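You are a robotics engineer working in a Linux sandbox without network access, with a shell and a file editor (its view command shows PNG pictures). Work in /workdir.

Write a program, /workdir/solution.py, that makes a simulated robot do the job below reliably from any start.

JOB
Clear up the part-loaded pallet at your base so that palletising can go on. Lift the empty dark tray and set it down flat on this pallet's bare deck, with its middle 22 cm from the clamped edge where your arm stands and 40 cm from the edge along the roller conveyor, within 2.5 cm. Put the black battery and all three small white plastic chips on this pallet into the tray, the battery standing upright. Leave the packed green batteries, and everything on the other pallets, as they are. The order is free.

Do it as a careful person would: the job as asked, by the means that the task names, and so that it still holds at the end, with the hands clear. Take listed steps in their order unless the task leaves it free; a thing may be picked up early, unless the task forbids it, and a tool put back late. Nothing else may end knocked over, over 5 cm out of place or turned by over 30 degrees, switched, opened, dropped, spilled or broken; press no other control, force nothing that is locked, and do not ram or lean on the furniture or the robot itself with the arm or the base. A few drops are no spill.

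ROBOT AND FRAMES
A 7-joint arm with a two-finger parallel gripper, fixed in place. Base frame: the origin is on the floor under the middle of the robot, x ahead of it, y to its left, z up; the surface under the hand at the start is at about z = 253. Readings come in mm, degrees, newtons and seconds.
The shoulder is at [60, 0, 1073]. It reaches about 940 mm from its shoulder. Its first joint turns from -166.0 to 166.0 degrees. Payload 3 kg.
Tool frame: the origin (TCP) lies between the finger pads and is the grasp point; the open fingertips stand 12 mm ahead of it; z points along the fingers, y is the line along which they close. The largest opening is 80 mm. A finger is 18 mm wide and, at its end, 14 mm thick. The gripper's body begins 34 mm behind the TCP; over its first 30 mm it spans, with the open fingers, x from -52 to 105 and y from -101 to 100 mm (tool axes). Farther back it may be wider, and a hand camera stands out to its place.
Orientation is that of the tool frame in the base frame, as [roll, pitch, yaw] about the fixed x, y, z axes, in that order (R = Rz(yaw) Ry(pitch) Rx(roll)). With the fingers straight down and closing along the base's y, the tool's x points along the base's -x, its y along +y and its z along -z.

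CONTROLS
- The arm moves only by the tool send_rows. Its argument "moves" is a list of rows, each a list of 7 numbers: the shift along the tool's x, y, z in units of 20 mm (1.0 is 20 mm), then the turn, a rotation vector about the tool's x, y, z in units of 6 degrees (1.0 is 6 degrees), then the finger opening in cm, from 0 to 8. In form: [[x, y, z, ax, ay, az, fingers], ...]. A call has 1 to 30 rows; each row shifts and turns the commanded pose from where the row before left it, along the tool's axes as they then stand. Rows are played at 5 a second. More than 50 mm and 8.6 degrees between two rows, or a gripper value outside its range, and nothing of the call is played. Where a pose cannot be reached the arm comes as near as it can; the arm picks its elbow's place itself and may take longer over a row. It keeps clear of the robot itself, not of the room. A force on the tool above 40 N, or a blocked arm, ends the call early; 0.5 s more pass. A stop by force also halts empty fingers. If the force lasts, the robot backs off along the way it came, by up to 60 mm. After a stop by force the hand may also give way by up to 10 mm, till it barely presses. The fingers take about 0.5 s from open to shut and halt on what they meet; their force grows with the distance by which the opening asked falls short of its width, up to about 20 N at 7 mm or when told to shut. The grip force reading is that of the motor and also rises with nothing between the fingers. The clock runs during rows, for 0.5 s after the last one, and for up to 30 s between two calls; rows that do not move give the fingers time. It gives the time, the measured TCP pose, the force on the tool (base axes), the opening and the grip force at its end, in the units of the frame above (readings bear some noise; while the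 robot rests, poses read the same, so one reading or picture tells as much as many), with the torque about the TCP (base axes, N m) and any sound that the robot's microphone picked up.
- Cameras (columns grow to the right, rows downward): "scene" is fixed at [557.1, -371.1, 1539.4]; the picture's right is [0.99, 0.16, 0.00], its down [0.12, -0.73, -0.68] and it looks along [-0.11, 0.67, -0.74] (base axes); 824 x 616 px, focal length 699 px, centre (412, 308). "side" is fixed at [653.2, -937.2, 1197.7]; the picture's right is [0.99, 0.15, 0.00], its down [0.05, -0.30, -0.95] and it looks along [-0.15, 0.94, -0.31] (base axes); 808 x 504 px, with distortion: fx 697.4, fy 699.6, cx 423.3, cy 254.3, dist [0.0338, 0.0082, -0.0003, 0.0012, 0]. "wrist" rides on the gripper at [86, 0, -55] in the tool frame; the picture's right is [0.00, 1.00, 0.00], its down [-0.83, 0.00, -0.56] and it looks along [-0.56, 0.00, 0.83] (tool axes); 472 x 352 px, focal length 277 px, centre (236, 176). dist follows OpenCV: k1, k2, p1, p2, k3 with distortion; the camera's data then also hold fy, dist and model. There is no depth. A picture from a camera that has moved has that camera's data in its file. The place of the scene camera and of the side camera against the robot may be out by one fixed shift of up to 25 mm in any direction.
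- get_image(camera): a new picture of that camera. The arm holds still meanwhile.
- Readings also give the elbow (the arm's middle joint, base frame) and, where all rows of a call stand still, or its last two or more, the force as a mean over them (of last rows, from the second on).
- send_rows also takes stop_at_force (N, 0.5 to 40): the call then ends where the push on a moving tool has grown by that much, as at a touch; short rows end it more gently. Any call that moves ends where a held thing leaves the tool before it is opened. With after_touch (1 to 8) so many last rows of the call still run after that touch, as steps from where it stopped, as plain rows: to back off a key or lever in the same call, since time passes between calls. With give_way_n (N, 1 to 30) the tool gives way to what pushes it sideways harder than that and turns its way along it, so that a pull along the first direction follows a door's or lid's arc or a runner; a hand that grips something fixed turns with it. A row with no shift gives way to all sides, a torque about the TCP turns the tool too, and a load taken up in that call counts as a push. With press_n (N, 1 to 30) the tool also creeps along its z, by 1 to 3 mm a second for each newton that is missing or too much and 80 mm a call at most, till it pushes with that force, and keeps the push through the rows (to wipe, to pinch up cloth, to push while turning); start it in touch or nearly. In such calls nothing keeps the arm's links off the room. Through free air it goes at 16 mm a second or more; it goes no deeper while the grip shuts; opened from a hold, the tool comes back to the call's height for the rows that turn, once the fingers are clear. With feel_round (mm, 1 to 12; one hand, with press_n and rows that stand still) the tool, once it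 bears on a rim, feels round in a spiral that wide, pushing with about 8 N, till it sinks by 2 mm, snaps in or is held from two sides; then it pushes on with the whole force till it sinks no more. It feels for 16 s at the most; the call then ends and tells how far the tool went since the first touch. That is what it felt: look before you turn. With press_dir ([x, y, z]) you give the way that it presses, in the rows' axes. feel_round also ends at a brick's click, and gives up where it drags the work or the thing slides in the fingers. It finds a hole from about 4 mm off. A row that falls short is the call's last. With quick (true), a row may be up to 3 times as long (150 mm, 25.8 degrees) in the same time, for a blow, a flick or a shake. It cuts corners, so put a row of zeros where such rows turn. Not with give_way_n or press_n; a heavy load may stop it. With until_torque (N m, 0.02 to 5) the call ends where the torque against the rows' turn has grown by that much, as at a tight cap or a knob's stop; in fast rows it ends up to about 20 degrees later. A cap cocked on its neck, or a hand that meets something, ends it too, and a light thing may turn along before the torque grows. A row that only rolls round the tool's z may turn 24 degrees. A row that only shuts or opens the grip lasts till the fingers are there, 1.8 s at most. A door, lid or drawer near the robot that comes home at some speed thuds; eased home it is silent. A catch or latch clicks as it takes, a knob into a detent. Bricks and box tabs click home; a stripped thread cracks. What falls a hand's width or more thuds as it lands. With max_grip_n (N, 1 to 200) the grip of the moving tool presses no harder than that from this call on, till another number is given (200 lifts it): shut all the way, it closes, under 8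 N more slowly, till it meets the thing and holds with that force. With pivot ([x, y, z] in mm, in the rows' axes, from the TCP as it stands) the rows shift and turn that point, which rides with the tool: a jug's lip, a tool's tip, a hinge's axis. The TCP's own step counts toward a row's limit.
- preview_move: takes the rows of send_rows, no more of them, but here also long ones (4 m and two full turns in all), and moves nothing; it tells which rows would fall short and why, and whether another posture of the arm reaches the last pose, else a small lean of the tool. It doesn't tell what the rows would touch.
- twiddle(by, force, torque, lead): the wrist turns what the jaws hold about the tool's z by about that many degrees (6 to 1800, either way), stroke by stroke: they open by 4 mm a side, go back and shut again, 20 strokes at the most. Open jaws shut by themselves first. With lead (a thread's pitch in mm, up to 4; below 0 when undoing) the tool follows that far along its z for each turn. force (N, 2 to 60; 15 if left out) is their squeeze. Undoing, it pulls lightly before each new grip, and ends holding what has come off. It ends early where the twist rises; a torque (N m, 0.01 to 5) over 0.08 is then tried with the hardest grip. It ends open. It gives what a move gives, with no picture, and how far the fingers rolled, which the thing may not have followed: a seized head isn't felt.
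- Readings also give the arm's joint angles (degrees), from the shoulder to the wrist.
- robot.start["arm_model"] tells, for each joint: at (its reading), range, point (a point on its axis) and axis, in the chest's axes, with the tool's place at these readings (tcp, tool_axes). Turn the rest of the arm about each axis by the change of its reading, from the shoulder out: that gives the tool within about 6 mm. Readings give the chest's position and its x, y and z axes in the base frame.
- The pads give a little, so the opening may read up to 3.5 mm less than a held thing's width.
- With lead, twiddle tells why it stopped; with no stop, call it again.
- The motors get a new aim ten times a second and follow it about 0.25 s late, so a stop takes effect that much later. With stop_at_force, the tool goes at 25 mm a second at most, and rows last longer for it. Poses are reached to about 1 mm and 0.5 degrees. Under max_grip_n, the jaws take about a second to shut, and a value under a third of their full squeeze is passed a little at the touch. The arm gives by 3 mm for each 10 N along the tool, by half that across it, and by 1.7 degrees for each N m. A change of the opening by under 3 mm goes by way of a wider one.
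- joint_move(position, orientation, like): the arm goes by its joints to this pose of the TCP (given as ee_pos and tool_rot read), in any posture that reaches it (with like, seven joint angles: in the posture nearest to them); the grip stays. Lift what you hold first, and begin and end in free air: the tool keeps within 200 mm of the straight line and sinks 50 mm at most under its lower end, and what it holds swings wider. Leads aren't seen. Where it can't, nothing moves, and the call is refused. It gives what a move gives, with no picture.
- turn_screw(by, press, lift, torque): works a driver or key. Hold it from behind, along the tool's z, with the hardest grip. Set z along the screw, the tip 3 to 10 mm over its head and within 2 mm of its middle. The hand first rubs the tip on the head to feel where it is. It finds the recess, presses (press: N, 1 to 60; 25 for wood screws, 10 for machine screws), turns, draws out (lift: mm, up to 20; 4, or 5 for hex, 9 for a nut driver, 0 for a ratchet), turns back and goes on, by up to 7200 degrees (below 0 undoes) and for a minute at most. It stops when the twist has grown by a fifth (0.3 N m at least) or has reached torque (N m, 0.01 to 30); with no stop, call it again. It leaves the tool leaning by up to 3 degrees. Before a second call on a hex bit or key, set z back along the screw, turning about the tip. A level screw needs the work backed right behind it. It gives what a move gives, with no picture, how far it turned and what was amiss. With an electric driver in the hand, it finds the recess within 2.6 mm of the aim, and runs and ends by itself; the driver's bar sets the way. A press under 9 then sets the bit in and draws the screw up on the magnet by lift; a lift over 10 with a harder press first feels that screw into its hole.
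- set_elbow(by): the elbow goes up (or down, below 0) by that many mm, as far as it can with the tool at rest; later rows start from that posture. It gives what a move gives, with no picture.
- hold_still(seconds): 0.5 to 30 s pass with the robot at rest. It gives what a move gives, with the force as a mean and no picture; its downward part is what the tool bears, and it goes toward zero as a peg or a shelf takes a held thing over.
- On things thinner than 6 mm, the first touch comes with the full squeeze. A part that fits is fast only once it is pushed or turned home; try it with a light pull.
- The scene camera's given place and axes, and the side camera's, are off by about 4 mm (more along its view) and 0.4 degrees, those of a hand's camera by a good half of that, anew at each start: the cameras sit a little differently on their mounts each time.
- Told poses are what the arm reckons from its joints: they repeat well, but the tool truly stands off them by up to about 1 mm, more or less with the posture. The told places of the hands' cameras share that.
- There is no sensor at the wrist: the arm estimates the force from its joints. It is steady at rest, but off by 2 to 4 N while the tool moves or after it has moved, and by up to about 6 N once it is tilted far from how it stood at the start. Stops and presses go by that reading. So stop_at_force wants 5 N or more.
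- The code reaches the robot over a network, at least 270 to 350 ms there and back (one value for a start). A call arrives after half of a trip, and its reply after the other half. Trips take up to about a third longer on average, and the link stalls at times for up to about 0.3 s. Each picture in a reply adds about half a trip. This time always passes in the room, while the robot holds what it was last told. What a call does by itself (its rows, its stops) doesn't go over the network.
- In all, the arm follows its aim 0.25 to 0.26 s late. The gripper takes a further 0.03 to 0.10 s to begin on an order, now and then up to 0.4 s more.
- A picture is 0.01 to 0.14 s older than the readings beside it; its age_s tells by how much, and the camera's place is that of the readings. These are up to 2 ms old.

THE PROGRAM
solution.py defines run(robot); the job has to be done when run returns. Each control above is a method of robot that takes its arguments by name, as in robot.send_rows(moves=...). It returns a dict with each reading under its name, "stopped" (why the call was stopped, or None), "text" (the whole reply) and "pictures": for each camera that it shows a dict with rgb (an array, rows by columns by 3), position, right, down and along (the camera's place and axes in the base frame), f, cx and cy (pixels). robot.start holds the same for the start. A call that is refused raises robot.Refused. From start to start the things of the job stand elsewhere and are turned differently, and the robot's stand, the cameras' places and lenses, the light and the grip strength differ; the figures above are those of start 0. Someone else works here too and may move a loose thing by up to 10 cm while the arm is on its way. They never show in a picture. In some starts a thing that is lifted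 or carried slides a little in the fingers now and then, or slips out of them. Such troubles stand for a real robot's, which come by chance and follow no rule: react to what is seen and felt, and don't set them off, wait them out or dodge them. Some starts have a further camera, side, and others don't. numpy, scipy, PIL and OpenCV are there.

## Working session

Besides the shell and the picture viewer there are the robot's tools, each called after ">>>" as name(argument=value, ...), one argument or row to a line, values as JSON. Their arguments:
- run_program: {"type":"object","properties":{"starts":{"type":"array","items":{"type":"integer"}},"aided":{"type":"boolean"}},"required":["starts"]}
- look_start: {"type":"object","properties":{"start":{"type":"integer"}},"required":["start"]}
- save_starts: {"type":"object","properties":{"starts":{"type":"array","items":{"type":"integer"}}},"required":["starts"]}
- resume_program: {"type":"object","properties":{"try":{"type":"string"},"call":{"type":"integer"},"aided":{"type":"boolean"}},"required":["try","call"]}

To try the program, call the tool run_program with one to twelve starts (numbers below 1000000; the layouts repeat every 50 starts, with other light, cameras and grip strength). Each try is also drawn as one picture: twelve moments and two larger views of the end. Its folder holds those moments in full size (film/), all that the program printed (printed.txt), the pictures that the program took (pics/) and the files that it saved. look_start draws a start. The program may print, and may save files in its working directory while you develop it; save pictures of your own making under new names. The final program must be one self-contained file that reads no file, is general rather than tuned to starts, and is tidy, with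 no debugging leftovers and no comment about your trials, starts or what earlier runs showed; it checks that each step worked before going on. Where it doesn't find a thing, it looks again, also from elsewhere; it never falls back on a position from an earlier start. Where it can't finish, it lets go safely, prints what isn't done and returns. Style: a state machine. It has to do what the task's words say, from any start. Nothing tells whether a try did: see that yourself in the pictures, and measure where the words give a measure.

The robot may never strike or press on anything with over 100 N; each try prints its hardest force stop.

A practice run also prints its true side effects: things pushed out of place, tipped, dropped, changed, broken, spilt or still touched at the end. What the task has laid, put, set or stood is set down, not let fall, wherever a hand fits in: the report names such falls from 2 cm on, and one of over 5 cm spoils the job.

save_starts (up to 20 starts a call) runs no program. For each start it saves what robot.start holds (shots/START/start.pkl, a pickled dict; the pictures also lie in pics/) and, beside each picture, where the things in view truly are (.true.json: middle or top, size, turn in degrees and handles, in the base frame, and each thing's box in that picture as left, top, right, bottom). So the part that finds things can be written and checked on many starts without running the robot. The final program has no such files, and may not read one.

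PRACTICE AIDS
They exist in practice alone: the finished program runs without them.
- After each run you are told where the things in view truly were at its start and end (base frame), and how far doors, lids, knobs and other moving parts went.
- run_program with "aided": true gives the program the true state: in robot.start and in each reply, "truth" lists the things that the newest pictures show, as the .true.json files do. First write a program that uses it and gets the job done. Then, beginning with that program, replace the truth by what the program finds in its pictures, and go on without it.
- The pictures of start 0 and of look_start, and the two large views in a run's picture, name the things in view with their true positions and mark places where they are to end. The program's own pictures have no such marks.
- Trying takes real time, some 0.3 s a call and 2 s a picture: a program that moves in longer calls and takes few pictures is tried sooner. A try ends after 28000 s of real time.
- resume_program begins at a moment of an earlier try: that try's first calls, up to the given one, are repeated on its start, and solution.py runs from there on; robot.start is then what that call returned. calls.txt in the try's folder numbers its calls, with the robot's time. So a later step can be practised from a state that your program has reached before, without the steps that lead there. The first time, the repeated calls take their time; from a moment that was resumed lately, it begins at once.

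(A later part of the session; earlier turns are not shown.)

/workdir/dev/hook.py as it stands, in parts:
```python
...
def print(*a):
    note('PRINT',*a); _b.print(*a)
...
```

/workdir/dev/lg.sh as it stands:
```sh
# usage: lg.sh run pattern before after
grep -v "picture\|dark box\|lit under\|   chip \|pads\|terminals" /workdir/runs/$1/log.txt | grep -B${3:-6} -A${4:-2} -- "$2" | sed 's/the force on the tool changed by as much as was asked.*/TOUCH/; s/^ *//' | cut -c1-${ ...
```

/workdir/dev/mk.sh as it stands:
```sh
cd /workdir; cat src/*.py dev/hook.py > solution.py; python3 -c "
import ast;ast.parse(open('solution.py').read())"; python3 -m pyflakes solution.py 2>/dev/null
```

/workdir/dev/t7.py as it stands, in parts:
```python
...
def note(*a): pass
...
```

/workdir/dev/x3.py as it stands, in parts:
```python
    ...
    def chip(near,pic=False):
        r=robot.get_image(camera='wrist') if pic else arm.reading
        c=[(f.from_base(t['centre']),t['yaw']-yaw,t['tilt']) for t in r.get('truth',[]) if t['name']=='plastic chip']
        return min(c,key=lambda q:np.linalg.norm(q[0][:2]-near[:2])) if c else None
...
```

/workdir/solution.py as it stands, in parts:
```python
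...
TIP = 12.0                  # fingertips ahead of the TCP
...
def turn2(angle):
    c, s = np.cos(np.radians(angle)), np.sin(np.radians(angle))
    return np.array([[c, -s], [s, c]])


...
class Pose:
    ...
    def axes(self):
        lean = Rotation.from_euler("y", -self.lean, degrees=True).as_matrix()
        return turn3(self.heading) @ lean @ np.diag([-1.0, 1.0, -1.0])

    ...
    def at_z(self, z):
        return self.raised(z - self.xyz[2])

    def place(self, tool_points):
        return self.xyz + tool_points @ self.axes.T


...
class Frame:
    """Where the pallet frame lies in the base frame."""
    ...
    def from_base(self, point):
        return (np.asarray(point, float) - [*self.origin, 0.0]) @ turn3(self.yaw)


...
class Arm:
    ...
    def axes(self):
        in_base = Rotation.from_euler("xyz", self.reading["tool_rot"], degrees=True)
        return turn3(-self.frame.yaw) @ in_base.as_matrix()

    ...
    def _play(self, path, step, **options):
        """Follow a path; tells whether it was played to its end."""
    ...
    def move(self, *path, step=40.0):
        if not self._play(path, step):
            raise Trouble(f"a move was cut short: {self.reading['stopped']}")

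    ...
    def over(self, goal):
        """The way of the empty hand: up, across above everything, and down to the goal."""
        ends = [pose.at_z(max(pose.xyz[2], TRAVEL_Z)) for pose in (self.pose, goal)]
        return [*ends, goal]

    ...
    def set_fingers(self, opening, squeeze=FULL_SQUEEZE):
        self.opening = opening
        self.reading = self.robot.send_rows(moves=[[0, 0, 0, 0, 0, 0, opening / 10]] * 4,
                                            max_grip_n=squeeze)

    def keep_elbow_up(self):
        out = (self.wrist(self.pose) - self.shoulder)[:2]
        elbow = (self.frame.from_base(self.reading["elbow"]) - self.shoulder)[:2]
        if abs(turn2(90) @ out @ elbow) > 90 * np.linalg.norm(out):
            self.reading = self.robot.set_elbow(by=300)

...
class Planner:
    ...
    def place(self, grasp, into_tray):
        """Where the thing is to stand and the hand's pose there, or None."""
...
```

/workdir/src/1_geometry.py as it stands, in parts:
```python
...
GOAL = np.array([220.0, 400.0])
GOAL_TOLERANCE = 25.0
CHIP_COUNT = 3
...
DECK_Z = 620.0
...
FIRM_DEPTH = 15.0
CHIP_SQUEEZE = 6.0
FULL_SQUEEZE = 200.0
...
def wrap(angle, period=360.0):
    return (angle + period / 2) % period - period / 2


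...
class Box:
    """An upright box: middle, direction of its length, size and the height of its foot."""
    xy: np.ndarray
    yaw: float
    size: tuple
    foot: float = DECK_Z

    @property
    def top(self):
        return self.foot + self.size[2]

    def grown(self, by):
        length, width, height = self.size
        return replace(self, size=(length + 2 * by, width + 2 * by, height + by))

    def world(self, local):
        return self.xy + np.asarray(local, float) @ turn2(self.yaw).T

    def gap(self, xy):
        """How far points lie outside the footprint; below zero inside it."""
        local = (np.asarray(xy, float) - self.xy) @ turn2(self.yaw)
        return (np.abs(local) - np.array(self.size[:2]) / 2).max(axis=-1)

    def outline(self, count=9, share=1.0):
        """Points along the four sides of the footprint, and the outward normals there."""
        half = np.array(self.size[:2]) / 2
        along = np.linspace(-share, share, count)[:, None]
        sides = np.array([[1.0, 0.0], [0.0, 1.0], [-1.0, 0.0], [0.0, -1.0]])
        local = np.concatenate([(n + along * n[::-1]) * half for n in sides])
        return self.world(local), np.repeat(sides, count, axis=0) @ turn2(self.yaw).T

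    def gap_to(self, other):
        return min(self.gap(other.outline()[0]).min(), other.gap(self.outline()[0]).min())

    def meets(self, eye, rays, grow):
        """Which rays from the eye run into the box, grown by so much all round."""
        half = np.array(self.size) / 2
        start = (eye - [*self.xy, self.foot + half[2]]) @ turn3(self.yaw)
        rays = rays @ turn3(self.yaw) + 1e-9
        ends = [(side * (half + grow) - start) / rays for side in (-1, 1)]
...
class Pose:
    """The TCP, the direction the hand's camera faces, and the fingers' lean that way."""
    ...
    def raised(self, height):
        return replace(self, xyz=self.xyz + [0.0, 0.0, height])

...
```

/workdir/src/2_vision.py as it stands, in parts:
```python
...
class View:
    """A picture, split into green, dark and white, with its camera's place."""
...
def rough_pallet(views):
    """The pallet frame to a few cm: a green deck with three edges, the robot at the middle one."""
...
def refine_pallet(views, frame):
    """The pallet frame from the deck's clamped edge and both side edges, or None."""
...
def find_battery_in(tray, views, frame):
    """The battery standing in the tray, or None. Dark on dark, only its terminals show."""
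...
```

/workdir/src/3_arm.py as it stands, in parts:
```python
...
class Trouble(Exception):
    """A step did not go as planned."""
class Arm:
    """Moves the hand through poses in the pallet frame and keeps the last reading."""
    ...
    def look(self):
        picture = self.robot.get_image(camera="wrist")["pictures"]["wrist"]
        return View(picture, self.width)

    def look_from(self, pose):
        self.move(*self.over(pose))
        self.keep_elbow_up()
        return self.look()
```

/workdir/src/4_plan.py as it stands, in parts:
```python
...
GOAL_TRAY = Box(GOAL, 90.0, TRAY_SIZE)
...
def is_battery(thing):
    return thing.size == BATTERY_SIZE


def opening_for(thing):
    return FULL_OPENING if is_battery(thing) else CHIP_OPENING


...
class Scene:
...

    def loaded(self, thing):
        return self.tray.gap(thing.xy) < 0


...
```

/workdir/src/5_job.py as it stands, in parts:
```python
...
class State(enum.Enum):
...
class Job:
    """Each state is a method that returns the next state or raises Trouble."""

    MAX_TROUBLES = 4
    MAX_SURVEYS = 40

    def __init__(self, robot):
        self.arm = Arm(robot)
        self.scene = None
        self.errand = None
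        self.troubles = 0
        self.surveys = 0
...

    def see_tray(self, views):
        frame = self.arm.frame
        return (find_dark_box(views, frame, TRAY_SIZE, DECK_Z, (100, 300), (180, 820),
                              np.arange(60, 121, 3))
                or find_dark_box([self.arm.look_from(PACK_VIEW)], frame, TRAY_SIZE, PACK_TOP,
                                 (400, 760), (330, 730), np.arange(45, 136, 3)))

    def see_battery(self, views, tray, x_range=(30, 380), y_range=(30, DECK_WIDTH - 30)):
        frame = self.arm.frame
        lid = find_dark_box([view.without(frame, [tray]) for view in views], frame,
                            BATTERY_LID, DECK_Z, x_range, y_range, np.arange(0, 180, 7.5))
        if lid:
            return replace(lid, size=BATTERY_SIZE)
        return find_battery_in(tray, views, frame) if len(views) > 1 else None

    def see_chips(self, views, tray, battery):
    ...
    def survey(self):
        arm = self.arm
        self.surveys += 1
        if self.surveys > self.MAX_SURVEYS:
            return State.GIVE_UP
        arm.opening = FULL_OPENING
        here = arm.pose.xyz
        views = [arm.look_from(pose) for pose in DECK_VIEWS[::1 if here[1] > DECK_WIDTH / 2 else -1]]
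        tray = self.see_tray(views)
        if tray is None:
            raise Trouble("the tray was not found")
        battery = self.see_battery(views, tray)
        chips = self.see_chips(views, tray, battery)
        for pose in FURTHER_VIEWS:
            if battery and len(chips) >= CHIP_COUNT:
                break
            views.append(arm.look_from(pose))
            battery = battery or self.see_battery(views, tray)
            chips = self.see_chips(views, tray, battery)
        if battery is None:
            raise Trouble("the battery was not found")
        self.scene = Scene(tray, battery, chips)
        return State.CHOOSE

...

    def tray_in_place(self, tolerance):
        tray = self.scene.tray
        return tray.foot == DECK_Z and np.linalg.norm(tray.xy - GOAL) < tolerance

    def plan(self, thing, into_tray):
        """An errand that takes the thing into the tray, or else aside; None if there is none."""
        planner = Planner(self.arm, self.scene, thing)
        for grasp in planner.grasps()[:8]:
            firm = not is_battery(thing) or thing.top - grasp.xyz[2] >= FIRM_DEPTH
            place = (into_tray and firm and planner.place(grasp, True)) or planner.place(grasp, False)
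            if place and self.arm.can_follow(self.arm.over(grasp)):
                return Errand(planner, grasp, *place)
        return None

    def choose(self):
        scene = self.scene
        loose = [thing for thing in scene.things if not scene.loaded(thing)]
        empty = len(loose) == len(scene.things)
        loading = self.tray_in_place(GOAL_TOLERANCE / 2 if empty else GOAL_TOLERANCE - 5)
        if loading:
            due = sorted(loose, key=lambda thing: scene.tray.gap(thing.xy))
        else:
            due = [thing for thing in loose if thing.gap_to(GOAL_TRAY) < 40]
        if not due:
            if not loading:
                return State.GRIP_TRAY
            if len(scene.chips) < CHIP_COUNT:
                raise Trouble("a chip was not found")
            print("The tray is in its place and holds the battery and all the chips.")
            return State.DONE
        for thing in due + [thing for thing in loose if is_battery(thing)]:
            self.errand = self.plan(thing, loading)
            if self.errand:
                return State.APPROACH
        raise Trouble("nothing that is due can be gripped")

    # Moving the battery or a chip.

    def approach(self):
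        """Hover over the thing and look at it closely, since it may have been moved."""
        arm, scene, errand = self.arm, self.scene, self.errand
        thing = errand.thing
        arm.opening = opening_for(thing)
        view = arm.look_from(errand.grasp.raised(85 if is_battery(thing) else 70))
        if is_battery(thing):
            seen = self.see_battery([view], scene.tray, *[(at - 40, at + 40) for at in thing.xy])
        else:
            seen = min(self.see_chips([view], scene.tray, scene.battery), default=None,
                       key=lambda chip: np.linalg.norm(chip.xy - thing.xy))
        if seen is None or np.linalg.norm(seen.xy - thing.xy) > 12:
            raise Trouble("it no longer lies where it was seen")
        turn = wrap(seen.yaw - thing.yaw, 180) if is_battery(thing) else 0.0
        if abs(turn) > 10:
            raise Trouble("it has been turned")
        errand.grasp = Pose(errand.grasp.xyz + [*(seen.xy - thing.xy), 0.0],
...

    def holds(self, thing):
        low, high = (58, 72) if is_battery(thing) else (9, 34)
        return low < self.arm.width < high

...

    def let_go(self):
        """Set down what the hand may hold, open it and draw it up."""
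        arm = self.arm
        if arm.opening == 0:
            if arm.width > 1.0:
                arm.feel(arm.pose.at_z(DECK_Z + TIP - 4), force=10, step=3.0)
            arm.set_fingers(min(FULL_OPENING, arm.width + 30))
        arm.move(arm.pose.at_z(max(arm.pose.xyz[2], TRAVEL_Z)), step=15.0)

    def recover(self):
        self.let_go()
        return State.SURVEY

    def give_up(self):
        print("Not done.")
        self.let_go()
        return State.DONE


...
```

```bash
cd /workdir && python3 - <<'E'
import sys; sys.path.insert(0,'dev'); from ed import *
sub(G,'CHIP_SQUEEZE = 6.0','CHIP_SQUEEZE = 3.5')
cut(J,'    MAX_TROUBLES = 4','    def see_tray','''    MAX_TROUBLES = 6
    MAX_CHOICES = 40

    def __init__(self, robot):
        self.arm = Arm(robot)
        self.pallet_found = False
        self.scene = None
        self.errand = None
        self.troubles = 0
        self.choices = 0

    def run(self):
        state = State.FIND_PALLET
        while state is not State.DONE:
            try:
                state = getattr(self, state.name.lower())()
            except (Trouble, self.arm.robot.Refused) as trouble:
                print(f"{state.name}: {trouble}")
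                self.troubles += 1
                if state is State.GIVE_UP:
                    return
                state = State.RECOVER if self.troubles < self.MAX_TROUBLES else State.GIVE_UP

    # Looking.

    def find_pallet(self):
        arm = self.arm
        views = [View(arm.robot.get_image(camera="scene")["pictures"]["scene"]), arm.look()]
        arm.frame = rough_pallet(views)
        views = [arm.look_from(DECK_VIEWS[0])]
        for pose in [*DECK_VIEWS[:0:-1], *FURTHER_VIEWS[::3]]:
            views.append(arm.look_from(pose))
            frame = refine_pallet(views, arm.frame)
            if frame:
                arm.frame, self.pallet_found = frame, True
                return State.SURVEY
            arm.frame = rough_pallet(views)
        raise Trouble("the pallet's edges were not found")

''')
sub(J,'''        self.surveys += 1
        if self.surveys > self.MAX_SURVEYS:
            return State.GIVE_UP
''','')
sub(J,'''        return find_battery_in(tray, views, frame) if len(views) > 1 else None''','''        return find_battery_in(tray, views, frame) if tray.foot == DECK_Z else None''')
cut(J,'    def tray_in_place','    def plan(','')
cut(J,'    def choose(self):','    def holds(','''    def choose(self):
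        scene = self.scene
        self.choices += 1
        if self.choices > self.MAX_CHOICES:
            return State.GIVE_UP
        if not scene.left_to_do():
            print("The tray is in its place and holds the battery and all the chips.")
            return State.DONE
        loading = scene.tray_in_place()
        if loading:
            due = scene.loose
        else:
            due = [thing for thing in scene.things
                   if scene.loaded(thing) or thing.gap_to(GOAL_TRAY) < 40]
            if not due:
                return State.GRIP_TRAY
        # Where nothing that is due can be gripped, the battery may be what is in the way.
        for thing in sorted(due, key=scene.rank) + list(filter(is_battery, scene.loose)):
            self.errand = self.plan(thing, loading)
            if self.errand:
                return State.APPROACH
        raise Trouble("nothing that is due can be gripped" if due else "a chip was not found")

    # Moving the battery or a chip.

    def approach(self):
        """Hover over the thing and look at it closely, since it may have been moved."""
        arm, scene, errand = self.arm, self.scene, self.errand
        thing = errand.thing
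        arm.opening = opening_for(thing)
        view = arm.look_from(errand.grasp.raised(85 if is_battery(thing) else 70))
        if is_battery(thing):
            seen = self.see_battery([view], scene.tray, *[(at - 40, at + 40) for at in thing.xy])
        else:
            seen = min(self.see_chips([view], scene.tray, scene.battery), default=None,
                       key=lambda chip: np.linalg.norm(chip.xy - thing.xy))
        if seen is None or np.linalg.norm(seen.xy - thing.xy) > 25:
            if is_battery(thing) or len(scene.chips) <= CHIP_COUNT:
                raise Trouble("it no longer lies where it was seen")
            scene.chips.remove(thing)
            return State.CHOOSE
        shift, turn = seen.xy - thing.xy, wrap(seen.yaw - thing.yaw, 180)
        note("close look", seen, shift.round(1), turn)
        if np.linalg.norm(shift) > 10 or abs(turn) > (10 if is_battery(thing) else 25):
            thing.xy, thing.yaw = seen.xy, seen.yaw
            return State.CHOOSE
        turn = turn if is_battery(thing) else 0.0
        errand.grasp = Pose(errand.grasp.xyz + [*shift, 0.0],
                            errand.grasp.heading + turn, errand.grasp.lean)
        thing.xy, thing.yaw = seen.xy, thing.yaw + turn
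        return State.GRIP

''')
sub(J,'''        self.let_go()
        return State.SURVEY
''','''        self.let_go()
        return State.SURVEY if self.pallet_found else State.FIND_PALLET
''')
sub(J,'''        print("Not done.")
''','''        left = self.scene.left_to_do() if self.scene else ["all of the job"]
        print("Not done:", "; ".join(left or ["checking the result"]))
''')
sub(P,'''    def loaded(self, thing):
        return self.tray.gap(thing.xy) < 0
''','''    @property
    def loose(self):
        return [thing for thing in self.things if not self.loaded(thing)]

    def loaded(self, thing):
        return thing.foot > DECK_Z

    def tray_in_place(self):
        """While it is empty the tray is easily set right, so more is asked of it."""
        empty = len(self.loose) == len(self.things)
        tolerance = GOAL_TOLERANCE / 2 if empty else GOAL_TOLERANCE - 5
        return self.tray.foot == DECK_Z and np.linalg.norm(self.tray.xy - GOAL) < tolerance

    def rank(self, thing):
        """The nearest to the tray goes first, but the battery before chips that it crowds."""
        crowded = not is_battery(thing) and self.battery.gap(thing.xy) < 110
        return crowded, self.tray.gap(thing.xy)

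    def left_to_do(self):
        chips = max(CHIP_COUNT, len(self.chips)) - sum(map(self.loaded, self.chips))
        steps = {"setting the tray in its place": not self.tray_in_place(),
                 "standing the battery in the tray": not self.loaded(self.battery),
                 f"putting {chips} of the chips into the tray": chips > 0}
        return [step for step, open_still in steps.items() if open_still]
''')
sub(J,'''    def let_go(self):
        """Set down what the hand may hold, open it and draw it up."""
        arm = self.arm
''','''    def let_go(self):
        """Set down what the hand may hold, open it and draw it up."""
        arm = self.arm
''')
E
sh dev/mk.sh; python3 dev/t7.py 2>&1 | tail -5
```

```text
33 Bp cp c> B> c> c>(27,863 l0 s60 r11 z632 up65)  3s
34 cp c> c> B> c>  3s
35 Bp cp c> c>(158,773 l0 s60 r8 z632 up66) B> c>  3s
36 Bp cp c> B> c> c>(359,832 l-37 s0 r11 z635 up65)  5s
37 cp c> c> B> c>  3s
```

>>> run_program(
  starts=[11,18,25,28,31,32,36,37],
  aided=true,
)

```text
start 11: the program ran to its end; ended at 407 s after 175 calls; force stops 0; side effects: none; picture: runs/015_start11/film.png
truly, at the start (base frame, mm): dark tray middle [785.0, 432.0, 730.0], turned -45.0 degrees; near left pallet top [547.0, 146.0, 620.0], turned -45.0 degrees; plastic chip middle [293.0, 178.0, 622.0], turned 0.0 degrees; plastic chip middle [736.0, 56.0, 622.0], turned 108.0 degrees; plastic chip middle [385.0, 575.0, 622.0], turned 169.0 degrees; battery middle [228.0, 270.0, 667.0], turned -37.0 degrees
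truly, at the end (base frame, mm): dark tray middle [636.0, 100.0, 645.0], turned -45.0 degrees; near left pallet top [547.0, 146.0, 620.0], turned -45.0 degrees; plastic chip middle [493.0, 186.0, 626.0], turned -23.0 degrees; plastic chip middle [554.0, 239.0, 626.0], turned 137.0 degrees; plastic chip middle [396.0, 586.0, 622.0], turned -95.0 degrees; battery middle [636.0, 100.0, 671.0], turned -35.0 degrees
truly, parts that move: pallet clamp slides from 0 (shut) to 45 (open) mm: -0.2 at the start, -0.2 to -0.2 on the way, -0.2 at the end
GRIP: the fingers missed it
CHOOSE: nothing that is due can be gripped
CHOOSE: nothing that is due can be gripped
CHOOSE: nothing that is due can be gripped
CHOOSE: nothing that is due can be gripped
CHOOSE: nothing that is due can be gripped
Not done: putting 1 of the chips into the tray
troubles 6 t 407.0

start 18: the program ran to its end; ended at 366 s after 158 calls; force stops 0; side effects: chip tipped; chip was dropped, not set down; plastic chip was let fall 10 cm into its place; picture: runs/015_start18/film.png
truly, at the start (base frame, mm): dark tray middle [714.0, 502.0, 730.0], turned -45.0 degrees; near left pallet top [477.0, 217.0, 620.0], turned -45.0 degrees; plastic chip middle [435.0, 483.0, 622.0], turned 20.0 degrees; plastic chip middle [371.0, 151.0, 622.0], turned 106.0 degrees; plastic chip middle [130.0, 446.0, 622.0], turned -45.0 degrees; battery middle [428.0, 310.0, 667.0], turned -54.0 degrees; pallet clamp middle [83.0, 309.0, 581.0], slid to -0.2 (shut 0.0, open 45.0)
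truly, at the end (base frame, mm): dark tray middle [564.0, 170.0, 645.0], turned -45.0 degrees; near left pallet top [477.0, 217.0, 620.0], turned -45.0 degrees; plastic chip middle [663.0, 170.0, 626.0], turned 166.0 degrees; plastic chip middle [408.0, 241.0, 626.0], turned 127.0 degrees; plastic chip middle [478.0, 313.0, 626.0], turned -22.0 degrees; battery middle [563.0, 172.0, 671.0], turned -55.0 degrees
truly, parts that move: pallet clamp slides from 0 (shut) to 45 (open) mm: -0.2 at the start, -0.2 to -0.2 on the way, -0.2 at the end
SURVEY: the arm fell short of its aim
CARRY: a move was cut short: stopped in row 14: the held thing left the tool; the commanded pose is now the measured one
The tray is in its place and holds the battery and all the chips.
troubles 2 t 365.0

start 25: the program ran to its end; ended at 377 s after 160 calls; force stops 0; side effects: none; picture: runs/015_start25/film.png
truly, at the start (base frame, mm): dark tray middle [714.0, 573.0, 730.0], turned -45.0 degrees; near left pallet top [477.0, 287.0, 620.0], turned -45.0 degrees; plastic chip middle [503.0, 498.0, 622.0], turned 134.0 degrees; plastic chip middle [725.0, 93.0, 622.0], turned -73.0 degrees; plastic chip middle [56.0, 544.0, 622.0], turned -73.0 degrees; battery middle [334.0, 561.0, 667.0], turned -32.0 degrees
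truly, at the end (base frame, mm): dark tray middle [565.0, 243.0, 645.0], turned -45.0 degrees; near left pallet top [477.0, 287.0, 620.0], turned -45.0 degrees; plastic chip middle [421.0, 331.0, 626.0], turned 122.0 degrees; plastic chip middle [677.0, 130.0, 626.0], turned -57.0 degrees; plastic chip middle [394.0, 297.0, 626.0], turned -49.0 degrees; battery middle [560.0, 245.0, 671.0], turned -32.0 degrees
truly, parts that move: pallet clamp slides from 0 (shut) to 45 (open) mm: -0.2 at the start, -0.2 to -0.2 on the way, -0.2 at the end
GRIP: the fingers missed it
The tray is in its place and holds the battery and all the chips.
troubles 1 t 376.6

start 28: the program ran to its end; ended at 1704 s after 738 calls; force stops 1, the hardest at 40 N; side effects: none; picture: runs/015_start28/film.png
truly, at the start (base frame, mm): dark tray middle [714.0, 502.0, 730.0], turned -45.0 degrees; near left pallet top [477.0, 217.0, 620.0], turned -45.0 degrees; plastic chip middle [529.0, 391.0, 622.0], turned 112.0 degrees; plastic chip middle [668.0, -69.0, 622.0], turned 29.0 degrees; plastic chip middle [305.0, 461.0, 622.0], turned 71.0 degrees; battery middle [366.0, 542.0, 667.0], turned -21.0 degrees; pallet clamp middle [535.0, -143.0, 581.0], slid to -0.2 (shut 0.0, open 45.0)
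truly, at the end (base frame, mm): dark tray middle [714.0, 502.0, 730.0], turned -45.0 degrees; near left pallet top [477.0, 217.0, 620.0], turned -45.0 degrees; plastic chip middle [538.0, 406.0, 622.0], turned 51.0 degrees; plastic chip middle [737.0, -129.0, 622.0], turned 37.0 degrees; plastic chip middle [305.0, 461.0, 622.0], turned 71.0 degrees; battery middle [194.0, 374.0, 667.0], turned 23.0 degrees; light green battery middle [601.0, 449.0, 662.0], turned -45.0 degrees; light green battery middle [682.0, 368.0, 662.0], turned -45.0 degrees; light green battery middle [520.0, 530.0, 662.0], turned -45.0 degrees; light green battery middle [763.0, 287.0, 662.0], turned -45.0 degrees; light green battery middle [571.0, 579.0, 662.0], turned -45.0 degrees; light green battery middle [621.0, 630.0, 662.0], turned -45.0 degrees
truly, parts that move: pallet clamp slides from 0 (shut) to 45 (open) mm: -0.2 at the start, -0.2 to -0.2 on the way, -0.2 at the end
GRIP: the fingers missed it
Not done: setting the tray in its place; standing the battery in the tray; putting 3 of the chips into the tray
troubles 1 t 1703.7

start 31: the program ran to its end; ended at 431 s after 177 calls; force stops 0; side effects: none; picture: runs/015_start31/film.png
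truly, at the start (base frame, mm): dark tray middle [714.0, 502.0, 730.0], turned -45.0 degrees; near left pallet top [477.0, 216.0, 620.0], turned -45.0 degrees; plastic chip middle [299.0, 457.0, 622.0], turned 56.0 degrees; plastic chip middle [471.0, 148.0, 622.0], turned 22.0 degrees; plastic chip middle [251.0, 677.0, 622.0], turned -57.0 degrees; battery middle [332.0, 330.0, 667.0], turned -1.0 degrees; light green battery middle [602.0, 449.0, 662.0], turned -45.0 degrees; light green battery middle [520.0, 529.0, 662.0], turned -45.0 degrees
truly, at the end (base frame, mm): dark tray middle [562.0, 168.0, 645.0], turned -45.0 degrees; near left pallet top [477.0, 216.0, 620.0], turned -45.0 degrees; plastic chip middle [489.0, 325.0, 626.0], turned 120.0 degrees; plastic chip middle [612.0, -3.0, 626.0], turned -25.0 degrees; plastic chip middle [388.0, 224.0, 626.0], turned -56.0 degrees; battery middle [560.0, 167.0, 671.0], turned -1.0 degrees
truly, parts that move: pallet clamp slides from 0 (shut) to 45 (open) mm: -0.2 at the start, -0.2 to -0.2 on the way, -0.2 at the end
CARRY: a move was cut short: stopped in row 9: the held thing left the tool; the commanded pose is now the measured one
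GRIP: the fingers missed it
The tray is in its place and holds the battery and all the chips.
troubles 2 t 430.1

start 32: the program ran to its end; ended at 500 s after 199 calls; force stops 0; side effects: none; picture: runs/015_start32/film.png
truly, at the start (base frame, mm): dark tray middle [749.0, 467.0, 730.0], turned -45.0 degrees; near left pallet top [512.0, 181.0, 620.0], turned -45.0 degrees; plastic chip middle [424.0, 128.0, 622.0], turned 161.0 degrees; plastic chip middle [660.0, 118.0, 622.0], turned 96.0 degrees; plastic chip middle [307.0, 629.0, 622.0], turned 171.0 degrees; battery middle [426.0, 257.0, 667.0], turned -7.0 degrees
truly, at the end (base frame, mm): dark tray middle [600.0, 134.0, 645.0], turned -45.0 degrees; near left pallet top [512.0, 181.0, 620.0], turned -45.0 degrees; plastic chip middle [428.0, 189.0, 626.0], turned 142.0 degrees; plastic chip middle [672.0, -25.0, 626.0], turned 141.0 degrees; plastic chip middle [495.0, 260.0, 626.0], turned -27.0 degrees; battery middle [597.0, 133.0, 671.0], turned -8.0 degrees
truly, parts that move: pallet clamp slides from 0 (shut) to 45 (open) mm: -0.2 at the start, -0.2 to -0.2 on the way, -0.2 at the end
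GRIP: the fingers missed it
The tray is in its place and holds the battery and all the chips.
troubles 1 t 499.0

start 36: the program ran to its end; ended at 399 s after 165 calls; force stops 0; side effects: none; picture: runs/015_start36/film.png
truly, at the start (base frame, mm): dark tray middle [714.0, 502.0, 730.0], turned -45.0 degrees; near left pallet top [477.0, 217.0, 620.0], turned -45.0 degrees; plastic chip middle [359.0, 574.0, 622.0], turned -159.0 degrees; plastic chip middle [439.0, 42.0, 622.0], turned 154.0 degrees; plastic chip middle [232.0, 375.0, 622.0], turned -41.0 degrees; battery middle [369.0, 267.0, 667.0], turned -140.0 degrees
truly, at the end (base frame, mm): dark tray middle [565.0, 169.0, 645.0], turned -45.0 degrees; near left pallet top [477.0, 217.0, 620.0], turned -45.0 degrees; plastic chip middle [481.0, 303.0, 626.0], turned -70.0 degrees; plastic chip middle [626.0, -4.0, 626.0], turned 157.0 degrees; plastic chip middle [393.0, 223.0, 626.0], turned -37.0 degrees; battery middle [568.0, 169.0, 671.0], turned -140.0 degrees
truly, parts that move: pallet clamp slides from 0 (shut) to 45 (open) mm: -0.2 at the start, -0.2 to -0.2 on the way, -0.2 at the end
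CARRY: a move was cut short: stopped in row 23: the held thing left the tool; the commanded pose is now the measured one
The tray is in its place and holds the battery and all the chips.
troubles 1 t 398.3

start 37: the program ran to its end; ended at 298 s after 127 calls; force stops 0; side effects: none; picture: runs/015_start37/film.png
truly, at the start (base frame, mm): dark tray middle [860.0, -100.0, 730.0], turned -90.0 degrees; near left pallet top [490.0, -134.0, 620.0], turned -90.0 degrees; plastic chip middle [546.0, 75.0, 622.0], turned 42.0 degrees; plastic chip middle [587.0, -281.0, 622.0], turned 50.0 degrees; plastic chip middle [557.0, 348.0, 622.0], turned -170.0 degrees; battery middle [345.0, 124.0, 667.0], turned 90.0 degrees; light green battery middle [743.0, -58.0, 662.0], turned -90.0 degrees; light green battery middle [742.0, -173.0, 662.0], turned -90.0 degrees; light green battery middle [742.0, 56.0, 662.0], turned -90.0 degrees
truly, at the end (base frame, mm): dark tray middle [521.0, -226.0, 645.0], turned -90.0 degrees; near left pallet top [490.0, -134.0, 620.0], turned -90.0 degrees; plastic chip middle [539.0, -65.0, 626.0], turned 66.0 degrees; plastic chip middle [562.0, -384.0, 626.0], turned 80.0 degrees; plastic chip middle [480.0, -64.0, 626.0], turned 119.0 degrees; battery middle [521.0, -223.0, 671.0], turned 89.0 degrees
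truly, parts that move: pallet clamp slides from 0 (shut) to 45 (open) mm: -0.2 at the start, -0.2 to -0.2 on the way, -0.2 at the end
The tray is in its place and holds the battery and all the chips.
troubles 0 t 297.1
```

```bash
cd /workdir; echo "--- 11"; sh dev/lg.sh 015_start11 "PRINT GRIP" 6 1; echo "--- 18"; sh dev/lg.sh 015_start18 "PRINT [SC]" 9 3; echo "--- 28"; sh dev/lg.sh 015_start28 "errand\|close look\|PRINT\|limit" 0 0 | grep -v '^--' | head -24
```

```text
--- 11
errand Box([376.5 914.7] 117 z620) Pose([377.  914.6 634.9] h167 l-30) room 8.46 -> Box([300. 910.] 117 z620) Pose([300.5 909.9 636.9] h167 l-30)
ring 0.68 339
close look Box([376.2 914.6] 111 z620) [-0.3 -0.1] -6.00
== grip call 134 t=318.8 Pose([377.2 914.2 704.4] h167 l-30) w 44.10 F [-0.8, -0.1, -0.7] q [ 44  54  14 100 -97  21 -70]
# 137 send_rows [377.  914.2 635.1] F [-0.4, -1.3, 0.4] w 44.10 stopped in row 9: TOUCH
TRUE plastic chip [394.6 914.4 622. ] -140 tilt 0 tcp [377. 914. 635.] w 0.00
PRINT GRIP: the fingers missed it
== recover call 138 t=330.9 Pose([376.9 914.3 635.2] h167 l-30) w 0.00 F [-0.8, -0.1, -0.4] q [  46   64   13   92 -103   20  -64]
--- 18
TRUE plastic chip [ 70.4 522.4 622. ] 60 tilt 0 tcp [ 70. 523. 633.] w 17.10
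== carry call 40 t=79.6 Pose([ 69.9 522.8 632.8] h54 l-0) w 17.10 F [0.9, -0.5, -0.2] q [  18   48   15  146   42  -17 -111]
TRUE plastic chip [ 69.  522.4 636. ] 61 tilt 1 tcp [ 69. 523. 646.] w 17.10
TRUE plastic chip [101.9 730.3 638. ] 38 tilt 1 tcp [101. 731. 648.] w 17.10
== set_down call 42 t=84.8 Pose([101.2 730.7 648.4] h31 l0) w 17.10 F [0.8, 0.1, 0.4] q [ 56  46  15 138  76 -12 -86]
TRUE plastic chip [ 99.8 729.6 624. ] 38 tilt 0 tcp [100. 730. 634.] w 17.10
TRUE plastic chip [ 99.8 729.6 622. ] 38 tilt 0 tcp [ 99. 729. 634.] w 44.10
== survey call 45 t=90.5 Pose([ 99.2 729.6 674.8] h31 l0) w 44.10 F [0.4, 1.3, 0.2] q [ 67  39   5 142  78  -3 -83]
# 51 set_elbow [ 170.   280.6 1060.2] F [0.0, -1.6, -0.9] w 80.10 None []
PRINT SURVEY: the arm fell short of its aim
== recover call 53 t=105.0 Pose([ 389.1  516.6 1021.2] h-0 l-9) w 80.10 F [-0.6, 0.1, -1.1] q [164 -68 -91  82 -65 100  21]
== survey call 54 t=106.0 Pose([ 388.7  516.4 1021.6] h-0 l-9) w 80.10 F [-0.8, 1.2, -1.5] q [164 -68 -91  82 -64 100  21]
# 56 set_elbow [ 170.6  760.6 1060.6] F [-1.0, 0.1, 0.1] w 80.10 None []
--
close look Box([347.8 712.5] 147 z620) [-4.1 -5.5] 0.00
== grip call 106 t=236.2 Pose([352.4 718.7 704.7] h157 l-30) w 44.10 F [1.4, -1.0, 1.8] q [  37   49   13  108 -104   21  -59]
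# 109 send_rows [348.5 712.2 634.9] F [1.0, 0.3, 0.8] w 44.10 stopped in row 11: TOUCH
TRUE plastic chip [350.8 710.  622. ] -18 tilt 0 tcp [348. 712. 635.] w 16.20
== carry call 110 t=248.0 Pose([348.3 711.7 635.2] h157 l-30) w 16.20 F [2.0, 1.7, 0.3] q [  38   59   12  101 -113   22  -52]
TRUE plastic chip [350.1 710.7 651. ] -19 tilt 1 tcp [348. 712. 665.] w 16.20
TRUE plastic chip [297.3 488.8 655. ] -166 tilt 1 tcp [301. 489. 668.] w 16.20
TRUE plastic chip [289.9 330.4 629. ] 121 tilt 167 tcp [280. 394. 748.] w 0.00
# 113 send_rows [279.8 394.1 748.2] F [0.6, -1.8, 0.6] w 0.00 stopped in row 14: the held thing left the tool; the commanded pose is now the measured one ['thud']
PRINT CARRY: a move was cut short: stopped in row 14: the held thing left the tool; the commanded pose is now the measured one
== recover call 113 t=260.3 Pose([279.8 394.1 748.2] h-52 l-30) w 0.00 F [0.6, -1.8, 0.6] q [ 7 51 12 90  2 67 23]
TRUE plastic chip [288.5 330.4 626. ] 121 tilt 180 tcp [281. 396. 748.] w 30.00
== survey call 115 t=263.8 Pose([280.3 396.  800.7] h-52 l-30) w 30.00 F [-0.4, -0.4, -0.8] q [ 6 45 13 92  3 71 23]
--- 28
errand Box([349.6 582.7] 63 z620) Pose([351.5 583.2 634.2] h13 l18) room 12.92 -> Box([160. 710.] -4 z620) Pose([161.2 708.4 636.2] h-54 l18)
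close look Box([348.6 580. ] 60 z620) [-1.  -2.7] -3.00
PRINT GRIP: the fingers missed it
# 22 send_rows [350.4 580.9 634.4] F [0.6, -0.3, 1.9] w 30.00 stopped in row 1: the force on the tool passed its limit at 40 N (the readings are from after the stop); the c []
errand Box([122.  159.7] 0 z620) Pose([122.  159.7 632. ] h0 l0) room 40.00 -> Box([120.  70.] 0 z620) Pose([120.  70. 634.] h0 l0)
close look Box([121.1 158.9] 156 z620) [-1.  -0.8] -24.00
errand Box([341.7 802.7] 115 z620) Pose([341.7 802.7 705. ] h-65 l0) room 8.00 -> Box([300. 890.] 137 z620) Pose([300. 890. 705.] h-43 l0)
close look Box([342.2 809.3] 114 z620) [0.5 6.6] -0.53
errand Box([298.4 885. ] 137 z620) Pose([298.4 885.  688. ] h137 l0) room 23.57 -> Box([240. 910.] 114 z620) Pose([240. 910. 688.] h114 l0)
close look Box([309.8 884.4] 136 z620) [11.4 -0.6] -0.43
errand Box([309.8 884.4] 136 z620) Pose([309.8 884.4 688. ] h136 l0) room 17.00 -> Box([260. 910.] 159 z620) Pose([260. 910. 688.] h159 l0)
close look Box([310.2 884.3] 136 z620) [ 0.4 -0.1] -0.20
errand Box([249.7 910.7] 158 z620) Pose([249.7 910.7 688. ] h158 l0) room 49.22 -> Box([300. 910.] 158 z620) Pose([300. 910. 688.] h158 l0)
close look Box([261.5 911.3] 160 z620) [11.8  0.6] 1.41
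errand Box([261.5 911.3] 160 z620) Pose([261.5 911.3 688. ] h160 l0) room 36.80 -> Box([200. 910.] 160 z620) Pose([200. 910. 688.] h160 l0)
close look Box([262.  911.5] 160 z620) [0.4 0.2] 0.33
errand Box([188.8 910.3] 160 z620) Pose([188.8 910.3 688. ] h160 l0) room 77.00 -> Box([240. 910.] 160 z620) Pose([240. 910. 688.] h160 l0)
close look Box([199.7 911.9] 160 z620) [10.9  1.6] 0.37
errand Box([199.7 911.9] 160 z620) Pose([199.7 911.9 688. ] h160 l0) room 76.38 -> Box([140. 910.] 160 z620) Pose([140. 910. 688.] h160 l0)
close look Box([199.9 912.1] 160 z620) [0.2 0.2] -0.15
errand Box([131.6 908.9] 160 z620) Pose([131.6 908.9 688. ] h160 l0) room 80.00 -> Box([100. 870.] 160 z620) Pose([100. 870. 688.] h160 l0)
close look Box([139.3 911.7] 161 z620) [7.7 2.8] 1.15
errand Box([ 94.3 868.7] 159 z620) Pose([ 94.3 868.7 688. ] h159 l0) room 60.41 -> Box([140. 890.] 159 z620) Pose([140. 890. 688.] h159 l0)
close look Box([102.3 871.5] 159 z620) [8.1 2.8] -0.44
```

```bash
cd /workdir && for s in 25 31 32 36; do echo "--- $s"; sh dev/lg.sh 015_start$s "PRINT [GC]" 7 0 150| grep -v "== \(choose\|approach\)"; done
```

```text
--- 25
errand Box([357.6 622.9] 90 z620) Pose([359.6 623.3 634.2] h10 l18) room 7.05 -> Box([140. 710.] 22 z620) Pose([141.1 708.3 636.2] h-58 l18)
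ring 1.00 383
close look Box([356.5 622.4] 90 z620) [-1.1 -0.5] 0.00
== grip call 17 t=26.2 Pose([359.  624.1 704.1] h10 l18) w 44.10 F [0.2, 0.0, 0.1] q [ 45  53   3 105   1   4  -9]
TRUE plastic chip [346.3 688.9 622. ] 90 tilt 0 tcp [358. 623. 640.] w 44.10
# 20 send_rows [358.3 623.  634.4] F [0.4, -0.5, 0.2] w 44.10 stopped in row 11: TOUCH
PRINT GRIP: the fingers missed it
--- 31
== grip call 76 t=178.0 Pose([137.7  67.  701.5] h-33 l-0) w 43.50 F [-1.0, -0.5, 3.4] q [-18  58   8  86 -12  37 -16]
# 79 send_rows [138.9  67.7 632.6] F [-1.9, -0.9, 1.8] w 43.50 stopped in row 8: TOUCH
TRUE plastic chip [139.3  66.4 622. ] -25 tilt 1 tcp [139.  67. 633.] w 16.70
== carry call 80 t=189.2 Pose([138.7  67.4 632.6] h-33 l0) w 16.70 F [-0.2, 0.0, 1.5] q [-17  68   7  79 -12  34 -16]
TRUE plastic chip [141.5  65.7 636. ] -25 tilt 1 tcp [140.  67. 647.] w 16.70
TRUE plastic chip [137.9 106.  622. ] -35 tilt 0 tcp [138. 174. 698.] w 0.00
# 82 send_rows [138.5 174.1 698. ] F [2.6, 0.5, 2.0] w 0.00 stopped in row 9: the held thing left the tool; the commanded pose is now the measured one
PRINT CARRY: a move was cut short: stopped in row 9: the held thing left the tool; the commanded pose is now the measured one
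--
errand Box([360.4 981.7] 72 z620) Pose([361.1 980.6 633.4] h-58 l10) room 9.55 -> Box([217.5 540.5] 50 z623) Pose([217.7 539.2 642.4] h-80 l10)
ring 0.70 351
close look Box([357.7 979.9] 90 z620) [-2.7 -1.8] 18.00
== grip call 146 t=353.3 Pose([361.3 979.9 703.7] h-58 l10) w 43.70 F [-0.1, -2.7, 1.3] q [ 62  62  18  80 -38  44 112]
TRUE plastic chip [278.5 936.3 622. ] -100 tilt 0 tcp [359. 979. 639.] w 43.70
# 149 send_rows [358.8 979.2 633.8] F [-0.6, -0.7, 3.7] w 43.90 stopped in row 9: TOUCH
PRINT GRIP: the fingers missed it
--- 32
errand Box([158.6  91.3] 72 z620) Pose([158.6  91.3 632. ] h72 l0) room 42.00 -> Box([159.5 239.9] 72 z623) Pose([159.5 239.9 641. ] h72 l0)
ring 1.00 322
close look Box([161.2  88.5] 72 z620) [ 2.6 -2.8] 0.00
== grip call 96 t=220.1 Pose([160.7  90.9 702.6] h72 l0) w 43.70 F [-0.1, -0.3, 1.4] q [  -2   65  -10   73   14   43 -134]
TRUE plastic chip [203.2  40.8 622. ] 73 tilt 0 tcp [161.  87. 637.] w 43.70
# 99 send_rows [161.1  88.2 631.2] F [-0.4, 0.0, 2.0] w 43.70 stopped in row 10: TOUCH
PRINT GRIP: the fingers missed it
--- 36
== grip call 36 t=71.7 Pose([ 42.1 397.7 700.1] h-78 l0) w 43.90 F [-1.1, 0.4, 0.4] q [ 22  34  -4 145  64   2 -13]
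# 39 send_rows [ 39.3 403.8 632.6] F [-1.1, 0.6, -0.4] w 43.90 stopped in row 8: TOUCH
TRUE plastic chip [ 39.9 401.2 622. ] 111 tilt 0 tcp [ 39. 404. 633.] w 16.60
== carry call 40 t=83.0 Pose([ 38.8 403.6 632.9] h-78 l0) w 16.60 F [-1.1, -0.6, -0.2] q [  3  49  14 134  77 -11 -31]
TRUE plastic chip [ 39.2 400.5 636. ] 111 tilt 0 tcp [ 38. 403. 647.] w 16.60
TRUE plastic chip [ 89.6 136.  622. ] 129 tilt 0 tcp [ 98.  73. 648.] w 0.00
# 42 send_rows [ 98.1  73.4 648.2] F [-1.2, -0.1, -1.6] w 0.00 stopped in row 23: the held thing left the tool; the commanded pose is now the measured
PRINT CARRY: a move was cut short: stopped in row 23: the held thing left the tool; the commanded pose is now the measured one
```

```bash
cd /workdir && cat > dev/x4.py <<'E'
def note(*a): pass
_log=open('log.txt','w')
def L(*a): _log.write(' '.join(str(x) for x in a)+'\n'); _log.flush()
def run(robot):
    arm=Arm(robot); p=[t for t in robot.start['truth'] if t['name']=='near left pallet'][0]
    yaw=p['yaw']+90; arm.frame=f=Frame(np.array(p['top'][:2])-turn2(yaw)@[190,496],yaw)
    rng=np.random.default_rng(int(abs(robot.start['ee_pos'][0])))
    def chip(near,pic=False):
        r=robot.get_image(camera='wrist') if pic else arm.reading
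        c=[(f.from_base(t['centre']),t['yaw']-yaw,t['tilt']) for t in r.get('truth',[]) if t['name']=='plastic chip']
        return min(c,key=lambda q:np.linalg.norm(q[0][:2]-near[:2])) if c else None
    arm.look_from(Pose([170,520,1060],0,-24)); home=np.array([190,400.]); at=chip(home,True)[0]
    arm.set_fingers(0.0)
    for k in range(24):
        lean=(0,18,28,-30,-37,-44)[k%6]; mode=(k//6)%2; off=(0,6)[(k//12)%2]
        if k==0: arm.move(*arm.over(Pose([at[0],at[1],700],0)))
        else: arm.move(arm.pose.at_z(690))
        c=chip(at,k==0)
        if c is None or c[0][2]<615 or np.linalg.norm(c[0][:2]-home)>190: L('lost',c); break
        at=c[0]; h=rng.uniform(-30,60)
        goal=home+turn2(rng.uniform(0,360))@[50,0]
        while np.linalg.norm(goal-at[:2])<60: goal=home+turn2(rng.uniform(0,360))@[55,0]
        d=goal-at[:2]
        g=Pose(np.zeros(3),h,lean); tips=g.place(np.array([[x,0.,TIP] for x in np.linspace(-9,9,19)])); lo=tips[:,2].min()
        aim=at[:2]+off*np.sign(lean)*-turn2(h)[:,0]
        g.xyz=np.array([*(aim-tips[tips[:,2]<lo+0.5,:2].mean(0)),624-lo])
        try:
            arm.move(g.raised(60)); arm.keep_elbow_up(); arm.move(g.raised(20)); arm.move(g.raised(5),step=8)
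            t=not arm._play([g.raised(-5)],1.0,stop_at_force=6); z0=arm.pose.xyz[2]-g.xyz[2]; F0=arm.reading['force']
            e=arm.pose; e.xyz[:2]+=d
            if mode==0:
                e.xyz[2]-=1.5; s=arm.pose.raised(-1.5); ok=arm._play([s,e],10.0)
            else:
                ok=arm._play([e],10.0,press_n=6,press_dir=[float(v) for v in arm.axes.T@[0,0,-1]])
            F1=arm.reading['force']; z1=arm.pose.xyz[2]-g.xyz[2]; st=arm.reading['stopped']
            arm.move(arm.pose.raised(20),step=6)
        except Trouble as e_: L('  ',e_); continue
        c3=chip(goal)
        L(k,'lean',lean,'mode',mode,'off',off,'dir',round(wrap(np.degrees(np.arctan2(d[1],d[0]))-h)),'len',round(np.linalg.norm(d)),'z',round(z0,1),round(z1,1),'F',F0[2],F1,'err',(c3[0][:2]-goal).round(1),round(wrap(c3[1]-c[1])),c3[2],str(st)[:50])
        at=c3[0]
E
cat src/[1-4]*.py dev/x4.py > solution.py
```

```text
(no output)
```

>>> run_program(
  starts=[2,4],
  aided=true,
)

```text
start 2: the program ran to its end; ended at 322 s after 182 calls; force stops 2, the hardest at 40 N; side effects: none; picture: runs/016_start2/film.png
truly, at the start (base frame, mm): dark tray middle [714.0, 573.0, 730.0], turned -45.0 degrees; near left pallet top [477.0, 287.0, 620.0], turned -45.0 degrees; plastic chip middle [372.0, 372.0, 622.0], turned -94.0 degrees; plastic chip middle [501.0, 190.0, 622.0], turned 161.0 degrees; plastic chip middle [178.0, 574.0, 622.0], turned -33.0 degrees; battery middle [109.0, 518.0, 667.0], turned 171.0 degrees
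truly, at the end (base frame, mm): dark tray middle [714.0, 573.0, 730.0], turned -45.0 degrees; near left pallet top [477.0, 287.0, 620.0], turned -45.0 degrees; plastic chip middle [372.0, 372.0, 622.0], turned -94.0 degrees; plastic chip middle [581.0, 197.0, 622.0], turned 156.0 degrees; plastic chip middle [178.0, 574.0, 622.0], turned -33.0 degrees; battery middle [109.0, 518.0, 667.0], turned 171.0 degrees; light green battery middle [763.0, 358.0, 662.0], turned -45.0 degrees; light green battery middle [682.0, 439.0, 662.0], turned -45.0 degrees; light green battery middle [844.0, 277.0, 662.0], turned -45.0 degrees; pallet clamp middle [535.0, -73.0, 581.0], slid to -0.2 (shut 0.0, open 45.0); light green battery middle [814.0, 407.0, 662.0], turned -45.0 degrees; light green battery middle [601.0, 519.0, 662.0], turned -45.0 degrees; light green battery middle [895.0, 326.0, 662.0], turned -45.0 degrees; pallet middle [696.0, 507.0, 550.0], turned -45.0 degrees; light green battery middle [925.0, 196.0, 662.0], turned -45.0 degrees; light green battery middle [864.0, 458.0, 662.0], turned -45.0 degrees
truly, parts that move: pallet clamp slides from 0 (shut) to 45 (open) mm: -0.2 at the start, -0.2 to -0.2 on the way, -0.2 at the end

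start 4: the simulator could not run this start; take another
```

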